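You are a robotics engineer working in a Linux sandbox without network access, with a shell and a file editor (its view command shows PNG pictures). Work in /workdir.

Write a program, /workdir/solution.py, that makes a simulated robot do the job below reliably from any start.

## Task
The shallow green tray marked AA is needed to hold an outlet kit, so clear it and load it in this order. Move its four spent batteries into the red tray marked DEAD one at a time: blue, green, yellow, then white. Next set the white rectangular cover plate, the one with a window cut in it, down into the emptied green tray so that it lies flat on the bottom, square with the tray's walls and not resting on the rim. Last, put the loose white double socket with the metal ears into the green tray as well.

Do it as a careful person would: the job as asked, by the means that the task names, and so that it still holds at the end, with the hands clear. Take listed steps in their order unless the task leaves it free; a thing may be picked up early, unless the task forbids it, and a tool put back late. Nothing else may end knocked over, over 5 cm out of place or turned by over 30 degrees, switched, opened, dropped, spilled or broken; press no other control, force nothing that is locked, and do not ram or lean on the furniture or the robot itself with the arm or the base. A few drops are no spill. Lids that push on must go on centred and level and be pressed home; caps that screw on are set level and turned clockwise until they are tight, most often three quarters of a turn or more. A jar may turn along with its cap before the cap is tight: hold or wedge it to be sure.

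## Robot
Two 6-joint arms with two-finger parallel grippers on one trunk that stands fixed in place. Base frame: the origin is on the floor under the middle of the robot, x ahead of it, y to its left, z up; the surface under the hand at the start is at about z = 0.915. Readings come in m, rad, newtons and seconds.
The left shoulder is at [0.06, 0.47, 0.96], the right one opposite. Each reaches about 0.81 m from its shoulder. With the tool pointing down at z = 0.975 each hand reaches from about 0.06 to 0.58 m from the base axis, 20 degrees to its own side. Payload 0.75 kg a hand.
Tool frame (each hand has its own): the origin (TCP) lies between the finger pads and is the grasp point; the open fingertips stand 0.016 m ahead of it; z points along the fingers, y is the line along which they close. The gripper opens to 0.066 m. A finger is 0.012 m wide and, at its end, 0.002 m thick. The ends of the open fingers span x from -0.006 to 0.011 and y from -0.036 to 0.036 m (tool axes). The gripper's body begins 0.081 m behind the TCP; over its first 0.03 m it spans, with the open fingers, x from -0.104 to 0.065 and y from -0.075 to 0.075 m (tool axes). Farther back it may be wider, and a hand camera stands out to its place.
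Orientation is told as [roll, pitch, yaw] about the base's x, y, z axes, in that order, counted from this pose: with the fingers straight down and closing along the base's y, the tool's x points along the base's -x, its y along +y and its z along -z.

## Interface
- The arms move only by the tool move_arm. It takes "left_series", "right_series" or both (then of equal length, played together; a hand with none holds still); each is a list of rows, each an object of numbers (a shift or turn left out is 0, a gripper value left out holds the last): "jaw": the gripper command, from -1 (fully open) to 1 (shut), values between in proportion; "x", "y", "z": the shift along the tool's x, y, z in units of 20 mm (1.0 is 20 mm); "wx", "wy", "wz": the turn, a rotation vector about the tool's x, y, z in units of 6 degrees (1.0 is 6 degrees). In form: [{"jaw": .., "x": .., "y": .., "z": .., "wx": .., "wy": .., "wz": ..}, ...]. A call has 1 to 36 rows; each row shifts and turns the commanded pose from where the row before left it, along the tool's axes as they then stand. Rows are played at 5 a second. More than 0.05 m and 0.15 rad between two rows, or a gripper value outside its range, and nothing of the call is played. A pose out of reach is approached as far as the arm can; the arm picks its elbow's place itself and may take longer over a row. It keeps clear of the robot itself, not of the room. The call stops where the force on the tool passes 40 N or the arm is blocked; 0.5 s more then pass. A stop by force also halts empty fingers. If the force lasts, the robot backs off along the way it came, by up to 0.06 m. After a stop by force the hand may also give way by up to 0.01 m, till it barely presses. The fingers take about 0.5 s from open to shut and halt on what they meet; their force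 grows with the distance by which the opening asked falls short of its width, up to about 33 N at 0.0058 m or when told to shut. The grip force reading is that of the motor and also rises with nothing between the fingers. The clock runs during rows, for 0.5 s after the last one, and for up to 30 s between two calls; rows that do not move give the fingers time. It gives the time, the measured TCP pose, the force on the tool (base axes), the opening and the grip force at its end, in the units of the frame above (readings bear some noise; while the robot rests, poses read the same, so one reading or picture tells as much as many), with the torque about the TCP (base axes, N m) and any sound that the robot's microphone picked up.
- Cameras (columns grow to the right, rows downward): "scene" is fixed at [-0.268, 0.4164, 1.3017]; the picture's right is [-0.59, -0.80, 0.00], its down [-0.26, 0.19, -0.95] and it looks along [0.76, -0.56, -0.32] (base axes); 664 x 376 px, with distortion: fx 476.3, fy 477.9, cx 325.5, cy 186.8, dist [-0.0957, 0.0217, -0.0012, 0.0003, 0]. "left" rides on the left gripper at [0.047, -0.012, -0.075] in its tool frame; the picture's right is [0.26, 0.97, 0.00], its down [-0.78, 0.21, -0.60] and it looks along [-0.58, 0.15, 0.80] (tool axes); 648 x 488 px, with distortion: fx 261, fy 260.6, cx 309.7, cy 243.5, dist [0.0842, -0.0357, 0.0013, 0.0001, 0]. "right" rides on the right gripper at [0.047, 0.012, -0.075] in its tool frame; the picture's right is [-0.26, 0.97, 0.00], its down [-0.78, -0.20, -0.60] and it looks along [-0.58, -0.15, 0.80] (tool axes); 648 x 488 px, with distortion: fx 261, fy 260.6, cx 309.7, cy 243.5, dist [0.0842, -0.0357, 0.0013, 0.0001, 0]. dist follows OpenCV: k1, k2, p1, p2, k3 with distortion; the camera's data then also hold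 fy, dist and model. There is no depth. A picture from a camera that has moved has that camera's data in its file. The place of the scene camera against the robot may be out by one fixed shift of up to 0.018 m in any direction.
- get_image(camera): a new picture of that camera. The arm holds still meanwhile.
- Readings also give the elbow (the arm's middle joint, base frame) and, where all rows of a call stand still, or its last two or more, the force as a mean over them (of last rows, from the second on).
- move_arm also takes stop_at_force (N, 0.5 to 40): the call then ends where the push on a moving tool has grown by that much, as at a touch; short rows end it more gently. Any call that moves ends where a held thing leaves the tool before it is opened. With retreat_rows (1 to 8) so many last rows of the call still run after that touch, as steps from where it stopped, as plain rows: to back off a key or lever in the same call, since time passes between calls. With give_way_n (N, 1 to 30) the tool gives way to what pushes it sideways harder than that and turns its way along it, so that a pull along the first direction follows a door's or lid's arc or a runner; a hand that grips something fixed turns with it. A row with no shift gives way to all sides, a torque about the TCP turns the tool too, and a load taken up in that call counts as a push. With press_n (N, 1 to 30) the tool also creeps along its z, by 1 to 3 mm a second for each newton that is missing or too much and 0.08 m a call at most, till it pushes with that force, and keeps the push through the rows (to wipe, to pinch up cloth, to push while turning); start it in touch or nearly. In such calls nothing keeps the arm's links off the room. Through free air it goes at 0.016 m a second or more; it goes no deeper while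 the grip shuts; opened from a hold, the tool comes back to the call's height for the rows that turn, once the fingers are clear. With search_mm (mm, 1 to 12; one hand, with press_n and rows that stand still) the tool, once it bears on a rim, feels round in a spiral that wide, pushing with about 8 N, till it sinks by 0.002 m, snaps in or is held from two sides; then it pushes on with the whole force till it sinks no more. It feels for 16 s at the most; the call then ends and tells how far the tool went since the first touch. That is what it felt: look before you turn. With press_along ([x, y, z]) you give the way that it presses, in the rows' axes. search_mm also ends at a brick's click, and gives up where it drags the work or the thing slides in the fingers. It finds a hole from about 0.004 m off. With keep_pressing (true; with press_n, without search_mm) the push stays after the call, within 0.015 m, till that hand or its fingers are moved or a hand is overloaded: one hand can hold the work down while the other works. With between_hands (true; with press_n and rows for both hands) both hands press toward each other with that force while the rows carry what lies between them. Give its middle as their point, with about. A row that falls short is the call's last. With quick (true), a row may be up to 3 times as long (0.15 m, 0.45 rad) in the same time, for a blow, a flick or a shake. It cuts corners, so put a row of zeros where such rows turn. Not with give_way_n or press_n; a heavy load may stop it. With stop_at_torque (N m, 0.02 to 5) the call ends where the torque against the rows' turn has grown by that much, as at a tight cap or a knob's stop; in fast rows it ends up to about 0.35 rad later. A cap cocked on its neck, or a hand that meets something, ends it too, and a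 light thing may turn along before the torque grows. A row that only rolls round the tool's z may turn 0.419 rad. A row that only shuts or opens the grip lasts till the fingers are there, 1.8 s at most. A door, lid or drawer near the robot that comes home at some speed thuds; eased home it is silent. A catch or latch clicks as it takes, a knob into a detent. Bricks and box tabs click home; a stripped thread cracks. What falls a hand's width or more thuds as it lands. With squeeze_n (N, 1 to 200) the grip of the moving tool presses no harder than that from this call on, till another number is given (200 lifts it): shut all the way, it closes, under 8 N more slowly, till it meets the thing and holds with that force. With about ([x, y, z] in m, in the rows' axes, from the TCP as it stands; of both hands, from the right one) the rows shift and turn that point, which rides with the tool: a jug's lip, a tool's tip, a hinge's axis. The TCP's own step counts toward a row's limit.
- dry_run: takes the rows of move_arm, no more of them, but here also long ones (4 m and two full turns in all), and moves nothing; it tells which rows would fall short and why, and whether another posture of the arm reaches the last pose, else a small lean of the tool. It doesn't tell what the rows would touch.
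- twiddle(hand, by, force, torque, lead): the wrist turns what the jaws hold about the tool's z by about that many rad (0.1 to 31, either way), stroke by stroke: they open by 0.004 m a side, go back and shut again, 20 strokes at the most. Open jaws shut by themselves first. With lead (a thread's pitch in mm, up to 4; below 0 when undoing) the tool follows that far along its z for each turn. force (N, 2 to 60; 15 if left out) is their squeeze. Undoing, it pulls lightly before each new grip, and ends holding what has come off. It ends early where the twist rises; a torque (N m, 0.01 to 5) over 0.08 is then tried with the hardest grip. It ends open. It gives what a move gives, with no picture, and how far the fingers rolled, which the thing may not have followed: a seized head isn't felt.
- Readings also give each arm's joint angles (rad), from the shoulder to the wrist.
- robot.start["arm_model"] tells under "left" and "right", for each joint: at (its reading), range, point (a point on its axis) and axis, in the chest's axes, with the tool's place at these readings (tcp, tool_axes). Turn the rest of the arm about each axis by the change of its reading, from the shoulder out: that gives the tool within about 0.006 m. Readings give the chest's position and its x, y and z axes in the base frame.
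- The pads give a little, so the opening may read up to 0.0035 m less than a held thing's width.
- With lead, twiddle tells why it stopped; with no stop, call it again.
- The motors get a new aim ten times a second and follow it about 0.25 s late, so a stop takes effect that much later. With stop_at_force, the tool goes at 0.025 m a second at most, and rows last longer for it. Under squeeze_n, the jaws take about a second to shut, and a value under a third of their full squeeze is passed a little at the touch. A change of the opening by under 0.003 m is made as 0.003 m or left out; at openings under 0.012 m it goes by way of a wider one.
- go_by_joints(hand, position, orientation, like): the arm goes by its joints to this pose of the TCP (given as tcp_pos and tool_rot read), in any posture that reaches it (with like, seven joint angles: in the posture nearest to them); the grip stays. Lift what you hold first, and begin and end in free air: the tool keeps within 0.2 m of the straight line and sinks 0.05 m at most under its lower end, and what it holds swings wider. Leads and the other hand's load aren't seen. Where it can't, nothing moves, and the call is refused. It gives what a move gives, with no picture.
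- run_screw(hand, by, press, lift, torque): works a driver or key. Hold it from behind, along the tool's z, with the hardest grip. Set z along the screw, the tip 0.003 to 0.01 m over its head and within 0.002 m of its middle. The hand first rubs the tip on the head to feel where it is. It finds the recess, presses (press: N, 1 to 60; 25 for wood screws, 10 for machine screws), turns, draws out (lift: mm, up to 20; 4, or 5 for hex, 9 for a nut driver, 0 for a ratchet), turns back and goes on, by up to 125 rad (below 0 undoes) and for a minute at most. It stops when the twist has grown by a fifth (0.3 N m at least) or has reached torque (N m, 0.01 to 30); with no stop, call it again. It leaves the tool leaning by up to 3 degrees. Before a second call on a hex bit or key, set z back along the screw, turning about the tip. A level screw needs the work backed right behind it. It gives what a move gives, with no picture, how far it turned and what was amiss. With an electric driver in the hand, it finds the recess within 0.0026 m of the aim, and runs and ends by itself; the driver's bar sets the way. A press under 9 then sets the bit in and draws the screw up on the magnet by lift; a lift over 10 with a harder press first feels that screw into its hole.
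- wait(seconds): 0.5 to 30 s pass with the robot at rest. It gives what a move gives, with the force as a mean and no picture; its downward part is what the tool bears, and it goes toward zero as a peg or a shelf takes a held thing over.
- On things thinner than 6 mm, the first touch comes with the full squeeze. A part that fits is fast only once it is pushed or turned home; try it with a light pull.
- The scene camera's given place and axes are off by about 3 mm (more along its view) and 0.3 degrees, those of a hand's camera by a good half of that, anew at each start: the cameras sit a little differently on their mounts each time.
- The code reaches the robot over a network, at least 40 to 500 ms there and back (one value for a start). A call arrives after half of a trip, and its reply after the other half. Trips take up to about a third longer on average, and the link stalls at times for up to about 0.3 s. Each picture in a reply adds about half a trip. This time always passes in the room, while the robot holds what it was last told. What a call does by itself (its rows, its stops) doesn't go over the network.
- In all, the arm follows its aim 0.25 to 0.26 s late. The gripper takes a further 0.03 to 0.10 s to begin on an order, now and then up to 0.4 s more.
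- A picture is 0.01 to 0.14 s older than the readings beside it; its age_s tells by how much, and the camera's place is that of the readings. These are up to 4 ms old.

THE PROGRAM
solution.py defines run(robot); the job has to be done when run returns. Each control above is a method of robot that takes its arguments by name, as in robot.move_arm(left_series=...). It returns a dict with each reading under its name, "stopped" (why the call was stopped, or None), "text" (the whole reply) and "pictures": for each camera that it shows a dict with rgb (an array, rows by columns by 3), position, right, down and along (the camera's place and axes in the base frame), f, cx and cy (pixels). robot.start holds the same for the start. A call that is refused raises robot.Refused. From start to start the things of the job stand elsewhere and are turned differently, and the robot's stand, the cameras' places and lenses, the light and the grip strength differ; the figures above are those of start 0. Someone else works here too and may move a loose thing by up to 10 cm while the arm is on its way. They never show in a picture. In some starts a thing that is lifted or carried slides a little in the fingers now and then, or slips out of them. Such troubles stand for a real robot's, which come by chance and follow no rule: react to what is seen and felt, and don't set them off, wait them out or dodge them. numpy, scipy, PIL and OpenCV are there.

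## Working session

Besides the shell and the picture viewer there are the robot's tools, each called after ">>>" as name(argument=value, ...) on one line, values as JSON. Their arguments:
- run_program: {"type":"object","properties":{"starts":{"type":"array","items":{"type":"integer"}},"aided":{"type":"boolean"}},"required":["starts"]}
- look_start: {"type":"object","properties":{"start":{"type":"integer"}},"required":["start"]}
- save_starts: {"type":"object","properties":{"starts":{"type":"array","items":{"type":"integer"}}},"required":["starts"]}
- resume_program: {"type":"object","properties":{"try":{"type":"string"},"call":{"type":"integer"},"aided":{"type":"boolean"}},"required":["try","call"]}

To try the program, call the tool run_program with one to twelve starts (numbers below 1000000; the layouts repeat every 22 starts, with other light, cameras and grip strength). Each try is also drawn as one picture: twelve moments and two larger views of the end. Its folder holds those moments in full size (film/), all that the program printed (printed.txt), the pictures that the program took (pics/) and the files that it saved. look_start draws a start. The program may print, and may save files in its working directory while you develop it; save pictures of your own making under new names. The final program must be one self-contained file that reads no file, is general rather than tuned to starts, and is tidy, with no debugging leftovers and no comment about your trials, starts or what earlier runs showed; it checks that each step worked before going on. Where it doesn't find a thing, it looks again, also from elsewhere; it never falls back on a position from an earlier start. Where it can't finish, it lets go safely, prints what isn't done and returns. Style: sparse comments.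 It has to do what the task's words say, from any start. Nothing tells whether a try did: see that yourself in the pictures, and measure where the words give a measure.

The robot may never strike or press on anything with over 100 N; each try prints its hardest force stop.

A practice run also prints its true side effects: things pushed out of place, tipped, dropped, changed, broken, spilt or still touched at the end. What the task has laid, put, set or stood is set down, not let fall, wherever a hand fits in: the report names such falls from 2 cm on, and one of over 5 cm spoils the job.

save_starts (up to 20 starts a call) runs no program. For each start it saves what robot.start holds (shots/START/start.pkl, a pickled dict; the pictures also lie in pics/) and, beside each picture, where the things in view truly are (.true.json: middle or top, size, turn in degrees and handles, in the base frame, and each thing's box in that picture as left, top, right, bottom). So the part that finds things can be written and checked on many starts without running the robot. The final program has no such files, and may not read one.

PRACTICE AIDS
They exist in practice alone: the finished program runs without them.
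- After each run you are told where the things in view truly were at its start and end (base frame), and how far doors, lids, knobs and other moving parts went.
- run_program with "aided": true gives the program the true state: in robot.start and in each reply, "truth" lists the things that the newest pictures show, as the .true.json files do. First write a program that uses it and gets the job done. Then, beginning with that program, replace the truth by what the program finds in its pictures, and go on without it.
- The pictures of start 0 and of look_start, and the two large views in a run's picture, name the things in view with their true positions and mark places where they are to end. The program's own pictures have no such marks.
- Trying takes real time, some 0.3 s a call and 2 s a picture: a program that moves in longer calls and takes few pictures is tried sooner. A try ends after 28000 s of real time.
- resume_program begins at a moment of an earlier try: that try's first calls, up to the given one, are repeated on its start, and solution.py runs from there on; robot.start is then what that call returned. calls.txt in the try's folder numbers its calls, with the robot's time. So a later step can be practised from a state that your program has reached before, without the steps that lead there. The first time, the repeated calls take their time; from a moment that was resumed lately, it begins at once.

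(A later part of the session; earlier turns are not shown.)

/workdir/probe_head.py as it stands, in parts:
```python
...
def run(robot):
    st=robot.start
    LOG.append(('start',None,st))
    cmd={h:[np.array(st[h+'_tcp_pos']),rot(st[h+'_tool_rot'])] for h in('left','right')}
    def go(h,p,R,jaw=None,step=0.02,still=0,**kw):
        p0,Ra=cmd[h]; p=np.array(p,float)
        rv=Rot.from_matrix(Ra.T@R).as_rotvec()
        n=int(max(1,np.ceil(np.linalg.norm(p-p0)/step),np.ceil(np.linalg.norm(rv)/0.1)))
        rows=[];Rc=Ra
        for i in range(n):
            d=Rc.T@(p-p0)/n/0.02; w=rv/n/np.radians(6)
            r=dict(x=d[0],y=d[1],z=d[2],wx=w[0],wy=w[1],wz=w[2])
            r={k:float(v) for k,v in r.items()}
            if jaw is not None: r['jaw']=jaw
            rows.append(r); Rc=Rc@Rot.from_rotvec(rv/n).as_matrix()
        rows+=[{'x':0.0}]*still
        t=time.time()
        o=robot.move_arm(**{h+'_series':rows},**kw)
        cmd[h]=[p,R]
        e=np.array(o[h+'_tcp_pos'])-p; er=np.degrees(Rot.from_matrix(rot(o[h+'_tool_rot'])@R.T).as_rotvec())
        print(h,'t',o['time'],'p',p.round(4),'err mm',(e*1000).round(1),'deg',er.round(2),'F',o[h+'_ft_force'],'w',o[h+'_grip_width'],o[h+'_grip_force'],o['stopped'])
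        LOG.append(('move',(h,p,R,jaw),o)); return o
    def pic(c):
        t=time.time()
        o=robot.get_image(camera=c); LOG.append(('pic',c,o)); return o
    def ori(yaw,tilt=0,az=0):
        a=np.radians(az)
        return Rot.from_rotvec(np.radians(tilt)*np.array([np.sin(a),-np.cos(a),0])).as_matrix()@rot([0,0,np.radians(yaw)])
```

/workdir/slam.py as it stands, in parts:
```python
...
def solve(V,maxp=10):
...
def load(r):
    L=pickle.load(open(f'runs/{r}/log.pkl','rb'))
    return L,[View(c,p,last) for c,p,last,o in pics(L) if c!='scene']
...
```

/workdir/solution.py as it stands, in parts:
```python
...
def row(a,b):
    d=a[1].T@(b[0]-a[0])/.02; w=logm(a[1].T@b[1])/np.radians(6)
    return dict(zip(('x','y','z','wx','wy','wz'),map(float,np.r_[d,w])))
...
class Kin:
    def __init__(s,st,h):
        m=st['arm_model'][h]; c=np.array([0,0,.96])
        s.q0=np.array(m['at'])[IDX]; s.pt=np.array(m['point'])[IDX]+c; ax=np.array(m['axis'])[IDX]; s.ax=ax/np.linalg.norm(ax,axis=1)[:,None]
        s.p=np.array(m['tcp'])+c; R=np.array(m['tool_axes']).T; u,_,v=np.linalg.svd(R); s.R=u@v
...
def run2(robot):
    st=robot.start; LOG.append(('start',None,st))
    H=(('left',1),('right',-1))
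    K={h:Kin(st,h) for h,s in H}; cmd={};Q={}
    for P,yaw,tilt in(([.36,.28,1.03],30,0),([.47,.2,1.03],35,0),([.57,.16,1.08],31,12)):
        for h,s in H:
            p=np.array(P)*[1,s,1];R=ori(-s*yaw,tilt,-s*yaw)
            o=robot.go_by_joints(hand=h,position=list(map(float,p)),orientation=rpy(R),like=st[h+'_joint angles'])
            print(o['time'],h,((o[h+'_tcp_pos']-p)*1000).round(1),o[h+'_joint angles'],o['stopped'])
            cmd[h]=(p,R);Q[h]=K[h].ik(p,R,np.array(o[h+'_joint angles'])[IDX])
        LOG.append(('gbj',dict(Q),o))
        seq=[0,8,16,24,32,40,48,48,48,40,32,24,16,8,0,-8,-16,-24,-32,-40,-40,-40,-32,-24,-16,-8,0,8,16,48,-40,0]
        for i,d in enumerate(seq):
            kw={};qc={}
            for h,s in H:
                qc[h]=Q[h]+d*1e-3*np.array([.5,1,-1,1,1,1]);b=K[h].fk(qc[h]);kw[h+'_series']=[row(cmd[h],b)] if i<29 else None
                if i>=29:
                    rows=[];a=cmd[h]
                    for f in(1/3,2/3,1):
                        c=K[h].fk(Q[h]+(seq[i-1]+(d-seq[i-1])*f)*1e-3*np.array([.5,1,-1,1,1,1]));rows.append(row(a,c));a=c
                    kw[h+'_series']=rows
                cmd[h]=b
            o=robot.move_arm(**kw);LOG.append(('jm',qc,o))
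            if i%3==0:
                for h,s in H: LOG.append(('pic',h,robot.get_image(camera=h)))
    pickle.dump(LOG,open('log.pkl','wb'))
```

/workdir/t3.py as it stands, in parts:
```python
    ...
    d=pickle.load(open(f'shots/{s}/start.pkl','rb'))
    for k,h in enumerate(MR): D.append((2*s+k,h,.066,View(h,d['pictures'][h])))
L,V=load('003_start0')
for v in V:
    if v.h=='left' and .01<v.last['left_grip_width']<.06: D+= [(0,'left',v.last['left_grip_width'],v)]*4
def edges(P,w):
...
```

```bash
cd /workdir; mkdir -p src; cat > src/a_base.py <<'E'
"""Clears the green tray of its batteries, then loads it with the cover plate and the socket."""
import itertools

import cv2
import numpy as np
from scipy import ndimage
from scipy.optimize import least_squares
from scipy.spatial.transform import Rotation

BENCH = 0.915
UP = np.array([0.0, 0.0, 1.0])
DOWN = np.diag([-1.0, 1.0, -1.0])
TIP = np.array([0.004, 0.0, 0.0155])  # hand poses are those of this point, between the fingers' ends
OPEN = 0.066
REACH = 0.597  # shoulder to wrist


class Setback(Exception):
    """A step did not work out; the job looks again and retries."""


# ---------------------------------------------------------------- geometry

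def pose(position=(0, 0, 0), rotation=np.eye(3)):
    position, rotation = np.asarray(position, float), np.asarray(rotation, float)
    T = np.zeros(np.broadcast_shapes(position.shape[:-1], rotation.shape[:-2]) + (4, 4))
    T[..., :3, :3], T[..., :3, 3], T[..., 3, 3] = rotation, position, 1
    return T


def turn(axis, angle):
    angle = np.asarray(angle, float)
    i, j = {'x': (1, 2), 'y': (2, 0), 'z': (0, 1)}[axis]
    R = np.zeros(angle.shape + (3, 3)) + np.eye(3)
    R[..., i, i] = R[..., j, j] = np.cos(angle)
    R[..., j, i], R[..., i, j] = np.sin(angle), -np.sin(angle)
    return R


def from_rotvec(v):
    return Rotation.from_rotvec(v).as_matrix()


def to_rotvec(R):
    return Rotation.from_matrix(R).as_rotvec()


def inv(T):
    return np.linalg.inv(T)


def apply(T, points):
    return points @ np.swapaxes(T[..., :3, :3], -1, -2) + T[..., None, :3, 3]


def shifted(T, by):
    return pose(T[..., :3, 3] + by, T[..., :3, :3])


def flat_pose(x, y, z, yaw):
    return pose(np.stack(np.broadcast_arrays(x, y, z), -1), turn('z', yaw))


def heading(T):
    return np.arctan2(T[..., 1, 0], T[..., 0, 0])


def norm(v):
    return np.linalg.norm(v, axis=-1)


def unit(v):
    return v / np.maximum(norm(v), 1e-12)[..., None]


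def grid(*axes):
    return np.stack(np.meshgrid(*axes, indexing='ij'), -1).reshape(-1, len(axes)).astype(float)


# ---------------------------------------------------------------- the hand's shape

# Sections of a finger: distance behind its end, x from, x to, inner y, outer y (from half the opening).
FINGER = np.array([[0.000, -0.0049, 0.0048, 0.0000, 0.0024],
                   [0.042, -0.0200, 0.0135, 0.0040, 0.0197],
                   [0.050, -0.0228, 0.0215, 0.0047, 0.0235],
                   [0.058, -0.0256, 0.0260, 0.0055, 0.0255],
                   [0.068, -0.0275, 0.0240, 0.0063, 0.0265],
                   [0.073, -0.0240, 0.0170, 0.0065, 0.0270],
                   [0.097, -0.0220, 0.0150, 0.0085, 0.0300]])


def finger_section(depth, width, side):
    x0, x1, y0, y1 = (np.interp(depth, FINGER[:, 0], FINGER[:, k]) for k in range(1, 5))
    return grid([x0, x1], side * (width / 2 + np.array([y0, y1])), [-depth])


def finger_outline(width):
    """Points on the fingertips' edges as the hand's camera sees them, their directions, and points within."""
    points, directions, within = [], [], []
    for side in (1, -1):
        end, back = finger_section(0, width, side), finger_section(0.03, width, side)
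        for a, b in ((end[3], back[3]), (end[0], back[0]), (end[0], end[2])):
            for t in np.linspace(0.2, 0.8, 8):
                points.append(a + t * (b - a))
                directions.append(b - a)
                within.append(finger_section(0.02, width, side).mean(0))
    return np.array(points), np.array(directions), np.array(within)


# ---------------------------------------------------------------- one arm

class Arm:
    """Kinematics and motion. Angles are: waist, shoulder, elbow, forearm roll, wrist pitch, tool roll."""

    # Calibration: joint offsets, sag of shoulder and elbow, base shift, camera shift, camera turn.
    SPREAD = np.array([.03, .015, .015, .06, .02, .05, .02, .02] + [.002] * 3 + [.0003] * 3 + [.003] * 3)

    def __init__(self, robot, name):
        self.robot, self.name = robot, name
        self.side = 1 if name == 'left' else -1
        model = robot.start['arm_model'][name]
        points = np.array(model['point'])
        self.shoulder = points[1] + np.round(robot.start['chest position'], 3)
        self.upper, self.fore = norm(points[3] - points[1]), norm(points[5] - points[3])
        self.hand = TIP + UP * norm(model['tcp'] - points[5])
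        self.calibration = np.zeros(len(self.SPREAD))
        self.mount = np.eye(4)
        self.mount_shift = np.zeros(3)
        self.lag_trim = np.zeros((2, 6))
        self.command = None
        self.take(robot.start)

    def forward(self, q):
        waist = turn('z', q[..., 0])
        upper, fore = waist @ turn('y', q[..., 1]), waist @ turn('y', q[..., 1] + q[..., 2])
        R = fore @ turn('x', q[..., 3]) @ turn('y', q[..., 4]) @ turn('x', q[..., 5]) @ turn('y', np.pi / 2)
        return pose(self.shoulder + self.upper * upper[..., 0] + self.fore * fore[..., 0] + R @ self.hand, R)

    def wrist(self, T):
        return T[..., :3, 3] - T[..., :3, :3] @ self.hand - self.shoulder

    def inverse(self, T):
        w = self.wrist(T)
        span = np.minimum(norm(w), self.upper + self.fore - 1e-6)
        waist, dip = np.arctan2(w[..., 1], w[..., 0]), -np.arctan2(w[..., 2], norm(w[..., :2]))
        rise, fall = (np.arccos(np.clip((span ** 2 + a ** 2 - b ** 2) / (2 * span * a), -1, 1))
                      for a, b in ((self.upper, self.fore), (self.fore, self.upper)))
        W = turn('y', -dip - fall) @ turn('z', -waist) @ T[..., :3, :3] @ turn('y', -np.pi / 2)
        return np.stack([waist, dip - rise, rise + fall, np.arctan2(W[..., 1, 0], -W[..., 2, 0]),
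                         np.arccos(np.clip(W[..., 0, 0], -1, 1)), np.arctan2(W[..., 0, 1], W[..., 0, 2])], -1)

    def levers(self, q):
        """How far out the weight hangs from the shoulder and from the elbow."""
        T = self.forward(q)
        out = norm((self.wrist(T) + 0.06 * T[..., :3, 2])[..., :2])
        return out, out - self.upper * np.cos(q[..., 1])

    def offsets(self, q, calibration):
        out, fore = self.levers(q)
        error = np.zeros_like(q) + calibration[:6]
        error[..., 1] += calibration[6] * (out - 0.5)
        error[..., 2] += calibration[7] * (fore - 0.3)
        return error

    def true_pose(self, q, calibration=None):
        calibration = self.calibration if calibration is None else calibration
        return shifted(self.forward(q + self.offsets(q, calibration)), calibration[8:11])

    def angles_for(self, T):
        q = self.inverse(shifted(T, -self.calibration[8:11]))
        return q - self.offsets(q - self.offsets(q, self.calibration), self.calibration)

    def camera_in_hand(self, calibration=None):
        calibration = self.calibration if calibration is None else calibration
        return pose(calibration[11:14], from_rotvec(calibration[14:17])) @ shifted(self.mount, self.mount_shift)

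    @property
    def pose(self):
        return self.true_pose(self.q)

    def take(self, reply):
        R = Rotation.from_euler('xyz', reply[self.name + '_tool_rot']).as_matrix() @ DOWN
        self.read = pose(reply[self.name + '_tcp_pos'], R) @ pose(TIP)
        self.q = self.inverse(self.read)
        self.width = reply[self.name + '_grip_width']

    def strain(self, T):
        """A cost for awkward postures; infinite for those the arm should not take."""
        q, span = self.inverse(T), norm(self.wrist(T))
        fine = ((span < REACH) & (span > 0.25) & (q[..., 4] > 0.35) & (q[..., 4] < 2.1)
                & (np.abs(q[..., 3]) < 1.4) & (np.abs(q[..., 5]) < 2.5))
        cost = 0.15 * q[..., 5] ** 2 + 0.5 * (np.maximum(span - 0.57, 0) / 0.027) ** 2
        return np.where(fine, cost, np.inf)

    def within_reach(self, T):
        """The pose, leant about the fingertips toward the shoulder as far as the arm needs."""
        axis = unit(np.cross(T[:3, 3] - self.shoulder, UP))
        lean = np.radians(np.arange(0, 70, 0.25))
        options = pose(T[:3, 3], from_rotvec(lean[:, None] * axis) @ T[:3, :3])
        fine = (norm(self.wrist(options)) < REACH + 0.002) & (self.inverse(options)[:, 4] < 2.13)
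        if not fine.any():
            raise Setback('a pose is out of reach')
        return options[fine.argmax()]

    def lag(self, q, sense):
        """How far each joint's command has to lead it, against weight and friction, to move in that sense."""
        out, fore = self.levers(q)
        weight = np.array([0, -0.053 * out, -0.018 * fore, 0, 0, 0])
        friction = np.array([0.0025, 0.008 + 0.030 * out, 0.004 + 0.019 * fore, 0.0035, 0.0055, 0.0035])
        return weight + sense * friction + np.where(sense > 0, self.lag_trim[0], np.where(
            sense < 0, self.lag_trim[1], self.lag_trim.mean(0)))

    def anchor(self):
        """Gives the arm an absolute command a little higher up, from which later rows can count."""
        target = self.within_reach(shifted(self.read, 0.012 * UP))
        tcp = target @ pose(-TIP)
        try:
            self.take(self.robot.go_by_joints(
                hand=self.name, position=tcp[:3, 3].tolist(),
                orientation=Rotation.from_matrix(tcp[:3, :3] @ DOWN).as_euler('xyz').tolist()))
            self.command = target
        except self.robot.Refused:
            self.command = self.read

    def play(self, commands, jaw=None, **options):
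        rows = []
        for before, after in zip([self.command] + commands, commands):
            step = pose(TIP) @ inv(before) @ after @ pose(-TIP)
            values = np.r_[step[:3, 3] / 0.02, to_rotvec(step[:3, :3]) / np.radians(6)]
            rows.append(dict(zip(('x', 'y', 'z', 'wx', 'wy', 'wz'), np.round(values, 6).tolist())))
        if jaw is not None:
            rows[0]['jaw'] = float(np.clip(1 - 2 * jaw / OPEN, -1, 1))
        self.command = commands[-1]
        for first in range(0, len(rows), 36):
            reply = self.robot.move_arm(**{self.name + '_series': rows[first:first + 36]}, **options)
            self.take(reply)
            if reply['stopped']:
                self.command = None
                raise Setback('the %s arm was stopped: %s' % (self.name, reply['stopped']))

    def path(self, start, goal, step):
        a, b = self.angles_for(start), self.angles_for(goal)
        count = int(np.ceil(max(norm(goal[:3, 3] - start[:3, 3]) / step, np.abs(b - a)[3:].sum() / 0.16,
                                norm(to_rotvec(start[:3, :3].T @ goal[:3, :3])) / 0.11, 1)))
        t = np.arange(1, count + 1)[:, None] / count
        poses = pose(start[:3, 3] + t * (goal - start)[:3, 3], self.true_pose(a + t * (b - a))[:, :3, :3])
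        return [self.angles_for(self.within_reach(T)) for T in poses]

    def move(self, *goals, step=0.025, jaw=None):
        """Moves the fingertips in straight lines through the goals, a step to a row."""
        if self.command is None:
            self.anchor()
        angles, start = [], self.pose
        for goal in goals:
            goal = self.within_reach(goal)
            angles += self.path(start, goal, step)
            start = goal
        aims, held, sense = [], self.q, np.zeros(6)
        for q in angles:
            moving = np.abs(q - held) > np.where((q - held) * sense > 0, 0, 0.001)
            new = np.where(moving, np.sign(q - held), sense)
            if (new != sense)[:3].any():  # the slack is taken up first, so that the joints start together
                aims.append(held + self.lag(held, np.where(new == sense, new, 0.8 * new)))
            held, sense = np.where(moving, q, held), new
            aims.append(held + self.lag(held, sense))
        commands = [self.command]
        for aim in aims:
            last, T = commands[-1], self.forward(aim)
            spin = to_rotvec(T[:3, :3] @ last[:3, :3].T)
            count = int(max(norm((T - last)[:3, 3]) / 0.045, norm(spin) / 0.145)) + 1
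            commands += [pose(last[:3, 3] + t * (T - last)[:3, 3], from_rotvec(t * spin) @ last[:3, :3])
                         for t in np.arange(1, count + 1) / count]
        self.play(commands[1:] + commands[-1:], jaw)
        return sense, held - self.q

    def travel(self, *goals, step=0.025, jaw=None):
        """A move that ends in free air, and so shows how much lead the joints need."""
        sense, short = self.move(*goals, step=step, jaw=jaw)
        self.lag_trim += 0.3 * np.clip(short, -0.01, 0.01) * [sense > 0, sense < 0]

    def settle(self, goal, across=0.0012, height=0.002, tries=5):
        goal = self.within_reach(goal)
        for _ in range(tries):
            error = (goal - self.pose)[:3, 3]
            if norm(error[:2]) < across and abs(error[2]) < height:
                break
            self.travel(goal, step=0.006)

    def set_jaw(self, width, **options):
        if self.command is None:
            self.anchor()
        self.play([self.command] * 3, width, **options)

E
cat > src/b_view.py <<'E'

# ---------------------------------------------------------------- pictures

class Area:
    """A raster over the bench: rows along x, columns along y."""

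    def __init__(self, low, high, cell):
        self.low, self.cell = np.asarray(low, float), cell
        self.shape = tuple(np.round((np.asarray(high) - self.low) / cell).astype(int))

    def points(self, z):
        xy = self.place(np.stack(np.indices(self.shape), -1))
        return np.dstack([xy, np.full(self.shape, z)]).astype(np.float32)

    def place(self, index):
        return self.low + np.asarray(index) * self.cell

    def look_up(self, raster, xy):
        index = np.clip(np.round((xy - self.low) / self.cell).astype(int), 0, np.array(self.shape) - 1)
        return raster[index[..., 0], index[..., 1]]


WORKTOP = Area((0.12, -0.6), (0.75, 0.6), 0.0015)


def blur(image, sigma):
    return cv2.GaussianBlur(image, (0, 0), sigma)


def sample(image, pixels, how=cv2.INTER_LINEAR):
    pixels = np.asarray(pixels, np.float32)
    return cv2.remap(image, pixels[None], None, how)[0] if pixels.ndim == 2 else cv2.remap(image, pixels, None, how)


class View:
    """A picture from a hand's camera."""

    def __init__(self, arm):
        self.arm, self.width, self.read = arm, arm.width, arm.read
        data = arm.robot.get_image(camera=arm.name)['pictures'][arm.name]
        self.rgb = np.asarray(data['rgb'], np.float32)
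        self.focal, self.centre = np.array([data['f'], data.get('fy', data['f'])]), np.array([data['cx'], data['cy']])
        self.lens = np.array(data.get('dist', np.zeros(5)), float)
        axes = Rotation.from_matrix(np.array([data['right'], data['down'], data['along']]).T).as_matrix()
        self.given = pose(data['position'], axes)
        self.features = {}
        self.hand = self.camera = self.clear = None

    def angles(self):
        return self.arm.inverse(self.given @ inv(self.arm.mount))

    def locate(self):
        self.hand = self.arm.true_pose(self.angles())
        self.camera = self.hand @ self.arm.camera_in_hand()
        self.clear = np.ones(self.rgb.shape[:2], np.uint8)
        for side, (a, b) in itertools.product((1, -1), zip(FINGER[:-1, 0], FINGER[1:, 0])):
            self.hide(apply(self.hand, np.vstack([finger_section(d, self.width, side) for d in (a, b)])), 2 + 100 * a)
        return self

    def hide(self, corners, margin=3):
        """Marks what a convex body with these corners covers."""
        t = np.linspace(0, 1, 7)[:, None, None, None]
        pixels = self.project((corners[:, None] * t + corners[None] * (1 - t)).reshape(-1, 3))
        hull = cv2.convexHull(np.clip(pixels, -3000, 3000).round().astype(np.int32))
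        cv2.fillConvexPoly(self.clear, hull, 0)
        cv2.polylines(self.clear, [hull], True, 0, int(2 * margin))

    def project(self, points):
        local = (points - self.camera[:3, 3]) @ self.camera[:3, :3]
        x, y = np.moveaxis(local[..., :2] / np.maximum(local[..., 2:], 1e-4), -1, 0)
        k1, k2, p1, p2, k3 = self.lens
        r2 = np.minimum(x * x + y * y, 2.6)
        gain = 1 + r2 * (k1 + r2 * (k2 + r2 * k3)) + 2 * np.clip(p1 * y + p2 * x, -0.01, 0.01)
        return np.stack([x * gain + p2 * r2, y * gain + p1 * r2], -1) * self.focal + self.centre

    def sees(self, points):
        return sample(self.clear, np.clip(self.project(points), -9, 9999), cv2.INTER_NEAREST) > 0

    def from_above(self, image, area, z):
        """The image as laid on the level z, and where that is seen sharply enough."""
        points = area.points(z)
        pixels = np.clip(self.project(points), -9, 9999)
        grain = norm(points - self.camera[:3, 3]) ** 2 / max(self.camera[2, 3] - z, 0.01) / self.focal[0]
        return sample(image, pixels), (sample(self.clear, pixels, cv2.INTER_NEAREST) > 0) & (grain < 0.003)

    def texture(self):
        rgb, seen = self.from_above(self.rgb, WORKTOP, BENCH)
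        soft = blur(rgb, 1.0)
        high, low = soft.max(2), soft.min(2)
        grey = np.log(rgb.mean(2) + 20)
        return np.clip(blur(grey, 0.8) - blur(grey, 4), -0.2, 0.2), seen & (high - low < 0.3 * high + 8) & (low < 245)

    def edges(self, feature, points, directions, within, radius):
        """Looks across a model's edges for a fall of the feature: the pixels found, the normals, the falls."""
        pixels = self.project(points)
        along = unit(self.project(points + 1e-4 * unit(directions)) - pixels)
        normals = along[:, ::-1] * [1, -1]
        inward = self.project(points + 1e-3 * unit(within - points)) - pixels
        normals *= np.where((inward * normals).sum(1) > 0, -1, 1)[:, None]
        steps = np.arange(-radius - 1.25, radius + 1.3, 0.25)
        lines = np.clip(pixels[:, None] + normals[:, None] * steps[:, None], -9, 9999)
        profile, clear = sample(feature, lines), sample(self.clear, lines, cv2.INTER_NEAREST)
        fall = (profile[:, :-10] - profile[:, 10:]) * clear[:, :-10] * clear[:, 10:]
        steps = steps[5:-5]
        best = (fall / (1 + (steps / (radius + 1)) ** 2)).argmax(1)
        return pixels + normals * steps[best, None], normals, fall[np.arange(len(best)), best]


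# ---------------------------------------------------------------- calibration

def fit_mount(arm, views):
    """Finds where the camera sits against the fingertips that it sees."""
    mounts = np.array([inv(view.read) @ view.given for view in views])
    arm.mount = pose(mounts[:, :3, 3].mean(0), Rotation.from_matrix(mounts[:, :3, :3]).mean().as_matrix())
    dark = [-np.minimum(blur(view.rgb.max(2), 0.8), 150) for view in views]
    outlines = [finger_outline(view.width) for view in views]

    def misfit(shift):
        errors = []
        for view, outline, (pixels, normals, fall) in zip(views, outlines, found):
            view.camera = shifted(arm.mount, shift)
            errors.append(((view.project(outline[0]) - pixels) * normals).sum(1) * (fall > 15))
        return np.concatenate(errors + [shift / 0.005])

    for radius in (18, 10, 5, 3):
        found = []
        for view, feature, outline in zip(views, dark, outlines):
            view.camera, view.clear = shifted(arm.mount, arm.mount_shift), np.ones(feature.shape, np.uint8)
            found.append(view.edges(feature, *outline, radius))
        arm.mount_shift = least_squares(misfit, arm.mount_shift, loss='soft_l1', f_scale=radius / 8, x_scale=1e-3).x


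def match_patches(first, second, radius, half=10):
    """Raster places at which two views show the same bit of the bench's grain."""
    (a, seen_a), (b, seen_b) = first, second
    both = cv2.erode((seen_a & seen_b).astype(np.uint8), np.ones((2 * half + 1,) * 2, np.uint8))
    edge = half + radius
    places = np.argwhere(both[edge:-edge:10, edge:-edge:10]) * 10 + edge
    pairs = []
    for i, j in places[::len(places) // 150 + 1]:
        patch = a[i - half:i + half + 1, j - half:j + half + 1]
        if np.median(np.abs(patch)) < 0.01:
            continue
        score = cv2.matchTemplate(b[i - edge:i + edge + 1, j - edge:j + edge + 1], patch, cv2.TM_CCOEFF_NORMED)
        y, x = np.unravel_index(score.argmax(), score.shape)
        if score[y, x] < 0.65 or not (0 < x < 2 * radius and 0 < y < 2 * radius):
            continue
        s = score[y - 1:y + 2, x - 1:x + 2]
        mixed = (s[0, 2] + s[2, 0] - s[0, 0] - s[2, 2]) / 4
        bend = np.array([[2 * s[1, 1] - s[0, 1] - s[2, 1], mixed], [mixed, 2 * s[1, 1] - s[1, 0] - s[1, 2]]])
        if np.linalg.eigvalsh(bend)[0] > 0.04:
            dy, dx = np.linalg.solve(bend, [(s[2, 1] - s[0, 1]) / 2, (s[1, 2] - s[1, 0]) / 2])
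            pairs.append([(i, j), (i + y - radius + dy, j + x - radius + dx)])
    if len(pairs) < 12:
        return None
    pairs = np.array(pairs, np.float32)
    warp, agree = cv2.findHomography(pairs[:, 0], pairs[:, 1], cv2.RANSAC, 0.7)
    return pairs[agree.ravel() > 0] if warp is not None and agree.sum() >= 12 else None


def calibrate(arms, views):
    """Fits both arms' errors so that all views agree on the bench's grain. Returns the misfit in pixels."""
    angles = [np.array([view.angles() for view in views if view.arm is arm]) for arm in arms]
    views = [view for arm in arms for view in views if view.arm is arm]

    def misfit(x):
        cameras, strays = [], []
        for arm, q, calibration in zip(arms, angles, x.reshape(2, -1) * Arm.SPREAD):
            hands = arm.true_pose(q, calibration)
            cameras.append(hands @ arm.camera_in_hand(calibration))
            strays.append((hands - arm.forward(q))[:, :3, 3].ravel() / 0.01)
        a, b = np.concatenate(cameras)[links.T]
        ray = np.einsum('nij,nj->ni', a[:, :3, :3], rays[:, 0])
        spot = a[:, :3, 3] + ray * ((BENCH - a[:, 2, 3]) / ray[:, 2])[:, None]
        seen = np.einsum('nji,nj->ni', b[:, :3, :3], unit(spot - b[:, :3, 3]))
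        return np.concatenate([(seen - rays[:, 1]).ravel() * 500, x * 0.5] + strays)

    x = np.concatenate([arm.calibration / Arm.SPREAD for arm in arms])
    for radius in (20, 10, 3):
        textures = [view.locate().texture() for view in views]
        links, rays = [], []
        for link in itertools.combinations(range(len(views)), 2):
            pairs = match_patches(textures[link[0]], textures[link[1]], radius)
            if pairs is not None:
                spots = np.dstack([WORKTOP.place(pairs), np.full((len(pairs), 2), BENCH)])
                rays.append(np.stack([unit(apply(inv(views[k].camera), spots[:, n])) for n, k in enumerate(link)], 1))
                links += [link] * len(pairs)
        if not links:
            return np.inf
        links, rays = np.array(links), np.concatenate(rays)
        x = least_squares(misfit, x, loss='soft_l1', f_scale=radius / 3, max_nfev=15).x
        for arm, calibration in zip(arms, x.reshape(2, -1) * Arm.SPREAD):
            arm.calibration = calibration
    for view in views:
        view.locate()
    return np.median(norm(misfit(x)[:3 * len(links)].reshape(-1, 3))) / 500 * views[0].focal[0]


def bare_bench(views):
    """Where two views from different places agree on the grain, nothing stands on the bench."""
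    textures = [view.texture() for view in views]
    bare = np.zeros(WORKTOP.shape, bool)
    for i, j in itertools.combinations(range(len(views)), 2):
        if norm((views[i].camera - views[j].camera)[:3, 3]) > 0.05:
            (a, seen_a), (b, seen_b) = textures[i], textures[j]
            both = seen_a & seen_b
            a, b = np.clip(a, -0.06, 0.06) * both, np.clip(b, -0.06, 0.06) * both
            a, b = a - blur(a, 2), b - blur(b, 2)
            bare |= both & (blur(a * b, 4) > 0.7 * np.sqrt(blur(a * a, 4) * blur(b * b, 4)) + 1e-5)
    return ndimage.binary_opening(ndimage.binary_closing(bare, iterations=3), iterations=5)

E
cat > devlog.py <<'E'


# ---- development logger (never part of the final program)
import pickle as _pickle, time as _time
class _Logged:
    def __init__(self, robot):
        self._r = robot; self.start = robot.start; self.Refused = robot.Refused; self.log = [('start', None, robot.start)]
    def __getattr__(self, name):
        def call(**kw):
            try: out = getattr(self._r, name)(**kw)
            except self.Refused as e:
                self.log.append((name, kw, {'refused': str(e)})); print('REFUSED', name, e); raise
            self.log.append((name, kw, out))
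            if out.get('stopped'): print('STOPPED', len(self.log) - 1, out['stopped'])
            return out
        return call
_run = run
def run(robot):
    import sys, io
    r = _Logged(robot); t = _time.time(); old = sys.stdout; buf = io.StringIO()
    class Tee:
        def write(s, x): buf.write(x if not x.strip() else x)
        def flush(s): pass
    sys.stdout = Tee(); globals()['_R'] = r
    try: _run(r)
    finally:
        sys.stdout = old
        _pickle.dump(r.log, open('log.pkl', 'wb')); open('out.txt', 'w').write(buf.getvalue())
        print('\n'.join(l for l in buf.getvalue().split('\n') if l and not l.startswith('#'))[-900:])
        print('real %.0f s, cpu %.0f s' % (_time.time() - t, _time.process_time()))
E
cat > exp1.py <<'E'

SURVEY = [(0.27, 0.14, 0.20, 0, 0), (0.39, 0.10, 0.18, -10, 0), (0.40, -0.03, 0.12, -50, 28), (0.40, 0.15, 0.12, -110, 0),
          (0.45, 0.28, 0.18, 0, 0), (0.36, 0.25, 0.14, 60, 0), (0.26, 0.38, 0.21, 0, 0)]
def upright(arm, x, y, z, yaw, lean=0):
    p = np.array([x, y, BENCH + z]); axis = unit(np.cross(p - arm.shoulder, UP))
    return arm.within_reach(pose(p, from_rotvec(np.radians(lean) * axis) @ turn('z', np.radians(yaw)) @ DOWN))
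def run(robot):
    arms = [Arm(robot, 'left'), Arm(robot, 'right')]
    def go(arm, T, **k):
        s, short = arm.move(T, **k)
        print('#mv', arm.name, np.round(arm.levers(arm.q), 3), s.astype(int), (short * 1000).round(1), ((arm.pose - arm.within_reach(T))[:3, 3] * 1000).round(1), norm(np.array(robot.log[-1][2][arm.name + '_ft_force'])).round(0))
    views = []
    go(arms[1], upright(arms[1], .26, -.38, .21, 0))
    for arm in arms:
        for x, y, z, yaw, lean in SURVEY[::arm.side]:
            go(arm, upright(arm, x, y * arm.side, z, yaw * arm.side, lean), jaw=OPEN); views.append(View(arm))
        fit_mount(arm, [v for v in views if v.arm is arm])
    print('cal', calibrate(arms, views))
    T = {}
    for k, a, o in robot.log:
        for t in o.get('truth', []):
            n = t['name'] + str(t.get('size', [0])[0])
            if n in ('parts bin0.1', 'parts bin0.13', 'cover plate0.07', 'spare outlet0.034'): T[n] = t
    rng = np.random.default_rng(int(abs(arms[0].q[0]) * 1e6))
    for arm in arms[::-1]:
        for n, t in sorted(T.items(), key=lambda t: arm.side * t[1]['centre'][1]):
            c = np.array(t['centre']); d = c - arm.shoulder
            if norm(d[:2]) > .68: continue
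            yaw = np.degrees(np.arctan2(d[1], d[0])) + rng.uniform(-60, 60) * (1 if norm(d[:2]) < .6 else .4)
            go(arm, upright(arm, c[0], c[1], .1, yaw), jaw=OPEN); View(arm)
            G = upright(arm, c[0], c[1], t['foot_top_z'][1] - BENCH + (.02 if norm(d[:2]) < .62 else .035), yaw)
            go(arm, G, step=.012, jaw=.03 if 'outlet' not in n else OPEN)
            for i in range(3): go(arm, G, step=.006)
            View(arm)
            go(arm, upright(arm, c[0], c[1], .1, yaw))
        go(arm, upright(arm, .26, .38 * arm.side, .21, 0))
E
cat src/a_base.py src/b_view.py exp1.py devlog.py > solution.py
```

```text
(no output)
```

>>> run_program(starts=[2], aided=true)

```text
start 2: the program crashed; ended at 105 s after 53 calls; force stops 1, the hardest at 40 N; side effects: none; picture: runs/007_start2/film.png
truly, at the start (base frame, m): AA battery middle [0.413, 0.146, 0.926], turned 26.0 degrees; parts bin middle [0.4, 0.261, 0.935], turned 173.0 degrees; AA battery middle [0.425, 0.121, 0.926], turned 26.0 degrees; AA battery middle [0.437, 0.095, 0.926], turned 26.0 degrees; AA battery middle [0.449, 0.07, 0.926], turned 26.0 degrees; cover plate middle [0.302, -0.163, 0.917], turned 161.0 degrees; aa bin top [0.431, 0.11, 0.919], turned -64.0 degrees; spare outlet middle [0.251, 0.103, 0.928], turned -155.0 degrees; parts bin middle [0.431, 0.11, 0.926], turned -64.0 degrees; wiring box middle [0.54, 0.25, 0.95], turned -5.0 degrees; outlet tester middle [0.531, -0.017, 0.933], turned -70.0 degrees; nine volt battery middle [0.53, -0.14, 0.923], turned -90.0 degrees; battery tester slider middle [0.57, 0.088, 0.942], slid to -0.0 (shut 0.0, open 0.024); battery tester middle [0.58, 0.13, 0.93], turned -90.0 degrees; voltage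 pen middle [0.526, 0.407, 0.925], turned -86.0 degrees; smoke alarm test button middle [0.62, -0.18, 0.945], slid to -0.0 (shut 0.0, open 0.003)
truly, at the end (base frame, m): AA battery middle [0.413, 0.146, 0.926], turned 26.0 degrees; parts bin middle [0.4, 0.261, 0.935], turned 173.0 degrees; AA battery middle [0.425, 0.121, 0.926], turned 26.0 degrees; AA battery middle [0.437, 0.095, 0.926], turned 26.0 degrees; AA battery middle [0.449, 0.07, 0.926], turned 26.0 degrees; cover plate middle [0.367, -0.116, 0.917], turned 163.0 degrees; aa bin top [0.431, 0.11, 0.919], turned -64.0 degrees; spare outlet middle [0.251, 0.103, 0.928], turned -155.0 degrees; parts bin middle [0.431, 0.11, 0.926], turned -64.0 degrees; nine volt battery middle [0.53, -0.14, 0.923], turned -90.0 degrees; outlet tester middle [0.531, -0.017, 0.933], turned -70.0 degrees; splicing stand middle [0.56, -0.29, 0.932], turned -10.0 degrees; smoke alarm test button middle [0.62, -0.18, 0.945], slid to -0.0 (shut 0.0, open 0.003); smoke alarm middle [0.65, -0.18, 0.93], turned -90.0 degrees; battery tester slider middle [0.57, 0.088, 0.942], slid to -0.0 (shut 0.0, open 0.024); nine volt battery middle [0.674, -0.18, 0.953], turned -90.0 degrees
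truly, parts that move: battery tester slider slides from 0 (shut) to 24 (open) mm: -0 at the start, -0 to -0 on the way, -0 at the end; smoke alarm test button slides from 0 (shut) to 3 (open) mm: -0 at the start, -0 to -0 on the way, -0 at the end; voltage pen power key slides from 0 (shut) to 3 (open) mm: -0 at the start, -0 to -0 on the way, -0 at the end; label printer print key slides from 0 (shut) to 3 (open) mm: -0 at the start, -0 to -0 on the way, -0 at the end; label printer word dial turns from 0 (shut) to 140 (open) degrees: 0 at the start, 0 to 0 on the way, 0 at the end
cal 0.18105287361402445
STOPPED 53 stopped in row 3 (left hand): the force on the tool passed its limit at 40 N (the readings are from after the stop); the commanded pose is now the measured one
real 171 s, cpu 8 s
Traceback (most recent call last):
  File "solution.py", line 565, in run
    try: _run(r)
         ~~~~^^^
  File "solution.py", line 537, in run
    for i in range(3): go(arm, G, step=.006)
                       ~~^^^^^^^^^^^^^^^^^^^
  File "solution.py", line 514, in go
    s, short = arm.move(T, **k)
               ~~~~~~~~^^^^^^^^
  File "solution.py", line 273, in move
    self.play(commands[1:] + commands[-1:], jaw)
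    ~~~~~~~~~^^^^^^^^^^^^^^^^^^^^^^^^^^^^^^^^^^^
  File "solution.py", line 239, in play
    raise Setback('the %s arm was stopped: %s' % (self.name, reply['stopped']))
<run_path>.Setback: the left arm was stopped: stopped in row 3 (left hand): the force on the tool passed its limit at 40 N (the readings are from after the stop); the commanded pose is now the measured one
```

```bash
cd /workdir; cut -c4-130 runs/007_start2/out.txt | tr -s ' '; python3 -c "
import pickle
L=pickle.load(open('runs/007_start2/log.pkl','rb'))
for k,a,o in L[-3:]: print(o['left_tcp_pos'],o['left_ft_force'],o['left_joint angles'])"
```

```text
 right [0.221 0.289] [-1 -1 1 -1 1 -1] [ 5.7 5.6 -3.3 0. -2.3 3.7] [-1.2 -1.9 0.3] 14.0
 left [0.394 0.288] [-1 1 1 0 -1 -1] [-0.8 -2.3 -3.8 -0.8 0.8 -3.1] [ 0.5 0.3 -2. ] 6.0
 left [0.489 0.272] [ 1 1 -1 -1 1 1] [ 0.8 6.1 -14.7 1.4 8.5 4. ] [-0.6 -0.3 -1. ] 36.0
 left [0.535 0.325] [-1 1 1 -1 -1 1] [ 1.1 -0.1 -5.6 0.2 1.7 1.5] [-0.9 0. -2.1] 9.0
 left [0.468 0.298] [ 1 -1 1 -1 1 1] [-1.6 2.5 -1.3 4.9 -2.4 -3.1] [-0.9 0.4 0.8] 26.0
 left [0.436 0.288] [ 1 -1 -1 1 1 -1] [-1.8 4.5 -4.4 -3.7 2.2 0.2] [-0. 1.7 0.9] 9.0
 left [0.371 0.3 ] [-1 -1 1 -1 -1 -1] [ 0.1 2.9 -3.2 2.7 3.7 4.1] [-0.5 -0.4 0.1] 21.0
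 left [0.222 0.289] [ 1 -1 1 1 1 1] [ 3.7 4.4 -3.8 -4.2 -1.4 2.6] [-1.4 0.7 -0.1] 15.0
 right [0.223 0.289] [ 1 1 -1 0 -1 1] [ 2.2 0.1 1. -1.1 1.6 -1.1] [ 0.5 -0.1 0.3] 13.0
 right [0.371 0.3 ] [ 1 1 -1 -1 -1 1] [ 0.2 1.9 -2.4 5.3 3. 3.6] [ 0.7 -1. -0. ] 15.0
 right [0.438 0.288] [-1 1 -1 1 1 -1] [ 0.5 -0.5 -0.6 -3.7 0.6 1.5] [-0.1 0.5 -0.4] 25.0
 right [0.469 0.298] [ 1 1 -1 -1 -1 -1] [ 3.7 -3.2 7.1 0.8 -2. 6. ] [ 2.1 -0.6 0.6] 23.0
 right [0.536 0.324] [ 1 1 -1 1 -1 1] [ 2.2 -5.8 12.9 -7.1 -10.3 1.9] [0.1 0.4 0.5] 26.0
 right [0.491 0.27 ] [-1 1 -1 -1 1 1] [ -1.7 -10.5 17.5 4.9 -9.2 2.7] [ 0.6 0.5 -0.5] 12.0
 right [0.393 0.288] [ 1 -1 1 1 -1 1] [ 2.4 -0.2 0.6 -3.5 -2.7 3.4] [-0.1 -0.5 0.1] 26.0
 0.18105287361402445
 right [0.559 0.306] [ 1 1 -1 1 1 -1] [ 2.9 -10.4 19.7 -6. -15.7 2.6] [ 0.4 -0.5 -0.3] 33.0
 right [0.574 0.308] [ 1 1 -1 -1 1 1] [ 1.1 -2.9 11.3 0.1 -6.8 4.2] [0.7 0. 1.8] 27.0
 right [0.573 0.308] [ 1 -1 1 0 -1 1] [ 0. 0.4 5.6 -1.7 -6.9 4.1] [-0.5 -0.5 1.8] 10.0
 right [0.574 0.308] [ 0 0 1 -1 -1 1] [ 0.5 -1.6 -4.4 3.6 3.8 -1.3] [ 1.1 -0.2 -2.1] 2.0
 right [0.573 0.308] [ 0 -1 -1 1 1 -1] [-0.8 1.7 12.7 -4. -9.6 3.1] [-1. 0.2 4.9] 16.0
 right [0.557 0.307] [ 0 -1 -1 -1 -1 1] [ 0.2 5.4 15.6 -1.5 -3.3 -0.1] [-0.2 0.9 8.5] 11.0
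 right [0.393 0.3 ] [-1 -1 1 1 1 -1] [ 0.9 4.5 -1.4 -3.8 -5.1 4.5] [-1.4 -1.1 1.3] 17.0
 right [0.394 0.286] [ 0 1 1 -1 -1 1] [ 1.9 -3.4 -1.4 5.6 0.3 -0.2] [ 1.5 -1.7 -1.7] 8.0
 right [0.395 0.288] [ 1 -1 -1 1 0 0] [ 0.5 1.9 6.5 -3.3 -4.1 4.5] [0.4 1.2 2.6] 8.0
 right [0.393 0.286] [ 0 1 1 -1 -1 1] [ 1.3 1.2 -4.6 2.5 2.2 5.9] [ 0.4 -1.5 -0.9] 6.0
 right [0.394 0.287] [ 1 1 -1 1 1 1] [-0.2 0.3 0.1 0.3 -1.1 2.6] [-0.1 -0.2 0.1] 15.0
 right [0.394 0.3 ] [ 0 -1 -1 0 1 1] [-1. 1.5 5.5 -1.1 -8.3 2.1] [-0.9 -0.1 2.3] 9.0
 right [0.222 0.289] [-1 -1 -1 0 1 1] [-3.8 -0. 5.7 -1.3 -0.6 -0.6] [0.1 1.4 1.6] 8.0
 left [0.589 0.326] [-1 1 -1 -1 1 1] [ 0.1 -8. 16.4 2.4 -16.8 -5.3] [-0.8 0.6 -0.7] 37.0
 left [0.601 0.327] [ 0 1 -1 1 1 -1] [ 0.4 -3.5 7.4 -2.7 -11.2 3.5] [-0.2 1.1 -0.6] 32.0
 left [0.601 0.327] [ 0 -1 1 -1 -1 1] [ 0.1 -4.2 10.7 0.6 -11.9 -2.9] [-0.7 0.5 0.2] 20.0
PPED 53 stopped in row 3 (left hand): the force on the tool passed its limit at 40 N (the readings are from after the stop); th
[0.3013, -0.1578, 0.9711] [-12.4, 29.1, -6.4] [1.197, 0.913, 0.0, 0.504, 0.024, 1.187, -0.009]
[0.3008, -0.1583, 0.9719] [6.5, -18.9, -1.2] [1.197, 0.913, 0.0, 0.503, 0.026, 1.187, -0.014]
[0.3005, -0.1581, 0.9708] [-10.4, 25.3, -9.0] [1.197, 0.906, 0.0, 0.52, 0.028, 1.176, -0.016]
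```

```bash
cd /workdir; python3 - <<'E'
s=open('src/a_base.py').read()
s=s.replace("REACH = 0.597","REACH = 0.588").replace("(np.maximum(span - 0.57, 0) / 0.027)","(np.maximum(span - REACH + 0.03, 0) / 0.03)")
s=s.replace("""                self.command = None
                raise Setback('the %s arm was stopped: %s' % (self.name, reply['stopped']))
""","""                self.command = self.read
                return reply['stopped']
        return None
""")
i=s.index("        self.play(commands[1:] + commands[-1:], jaw)");j=s.index("    def set_jaw")
s=s[:i]+'''        self.sense = sense
        return self.play(commands[1:] + commands[-1:], jaw)

    def joint_error(self, goal, spread):
        """The joints' likeliest share in the distance to the goal; damped, since the arm is often nearly straight."""
        def twist(T):
            return np.concatenate([(T - here)[..., :3, 3] / 0.0007, to_rotvec(T[..., :3, :3] @ here[:3, :3].T) / 0.004], -1)

        here = self.pose
        J = twist(self.true_pose(self.q + 1e-5 * np.eye(6))).T / 1e-5
        return np.linalg.solve(J.T @ J + np.eye(6) / spread ** 2, J.T @ twist(goal))

    def travel(self, *goals, step=0.025, jaw=None):
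        """A move that ends in free air, and so shows how much lead the joints need."""
        stopped = self.move(*goals, step=step, jaw=jaw)
        if not stopped:
            short = self.joint_error(self.within_reach(goals[-1]), 0.005)
            self.lag_trim += 0.2 * np.clip(short, -0.008, 0.008) * [self.sense > 0, self.sense < 0]
        return stopped

    def settle(self, goal, across=0.0012, height=0.002, tries=5):
        goal = self.within_reach(goal)
        for _ in range(tries):
            error = (goal - self.pose)[:3, 3]
            if norm(error[:2]) < across and abs(error[2]) < height:
                break
            self.travel(self.true_pose(self.q + self.joint_error(goal, 0.015)), step=0.006)

'''+s[j:]
open('src/a_base.py','w').write(s)
s=open('exp1.py').read()
i=s.index("        s, short = arm.move");j=s.index("    views = []")
s=s[:i]+'''        trim = arm.lag_trim.copy()
        if k.pop('fine', 0): T = arm.true_pose(arm.q + arm.joint_error(T, .015))
        if arm.travel(T, **k): arm.travel(T, **k)
        s = arm.sense; T = arm.within_reach(T)
        robot.log[-1][2]['dbg'] = (arm.name, arm.q, arm.levers(arm.q), s, arm.joint_error(T, .005), trim, (arm.pose - T)[:3, 3], k.get('step', .025), norm(arm.wrist(arm.read)))
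'''+s[j:]
s=s.replace("for i in range(3): go(arm, G, step=.006)","for i in range(1): go(arm, G, step=.006, fine=1)")
open('exp1.py','w').write(s)
E
cat src/a_base.py src/b_view.py exp1.py devlog.py > solution.py
```

```text
(no output)
```

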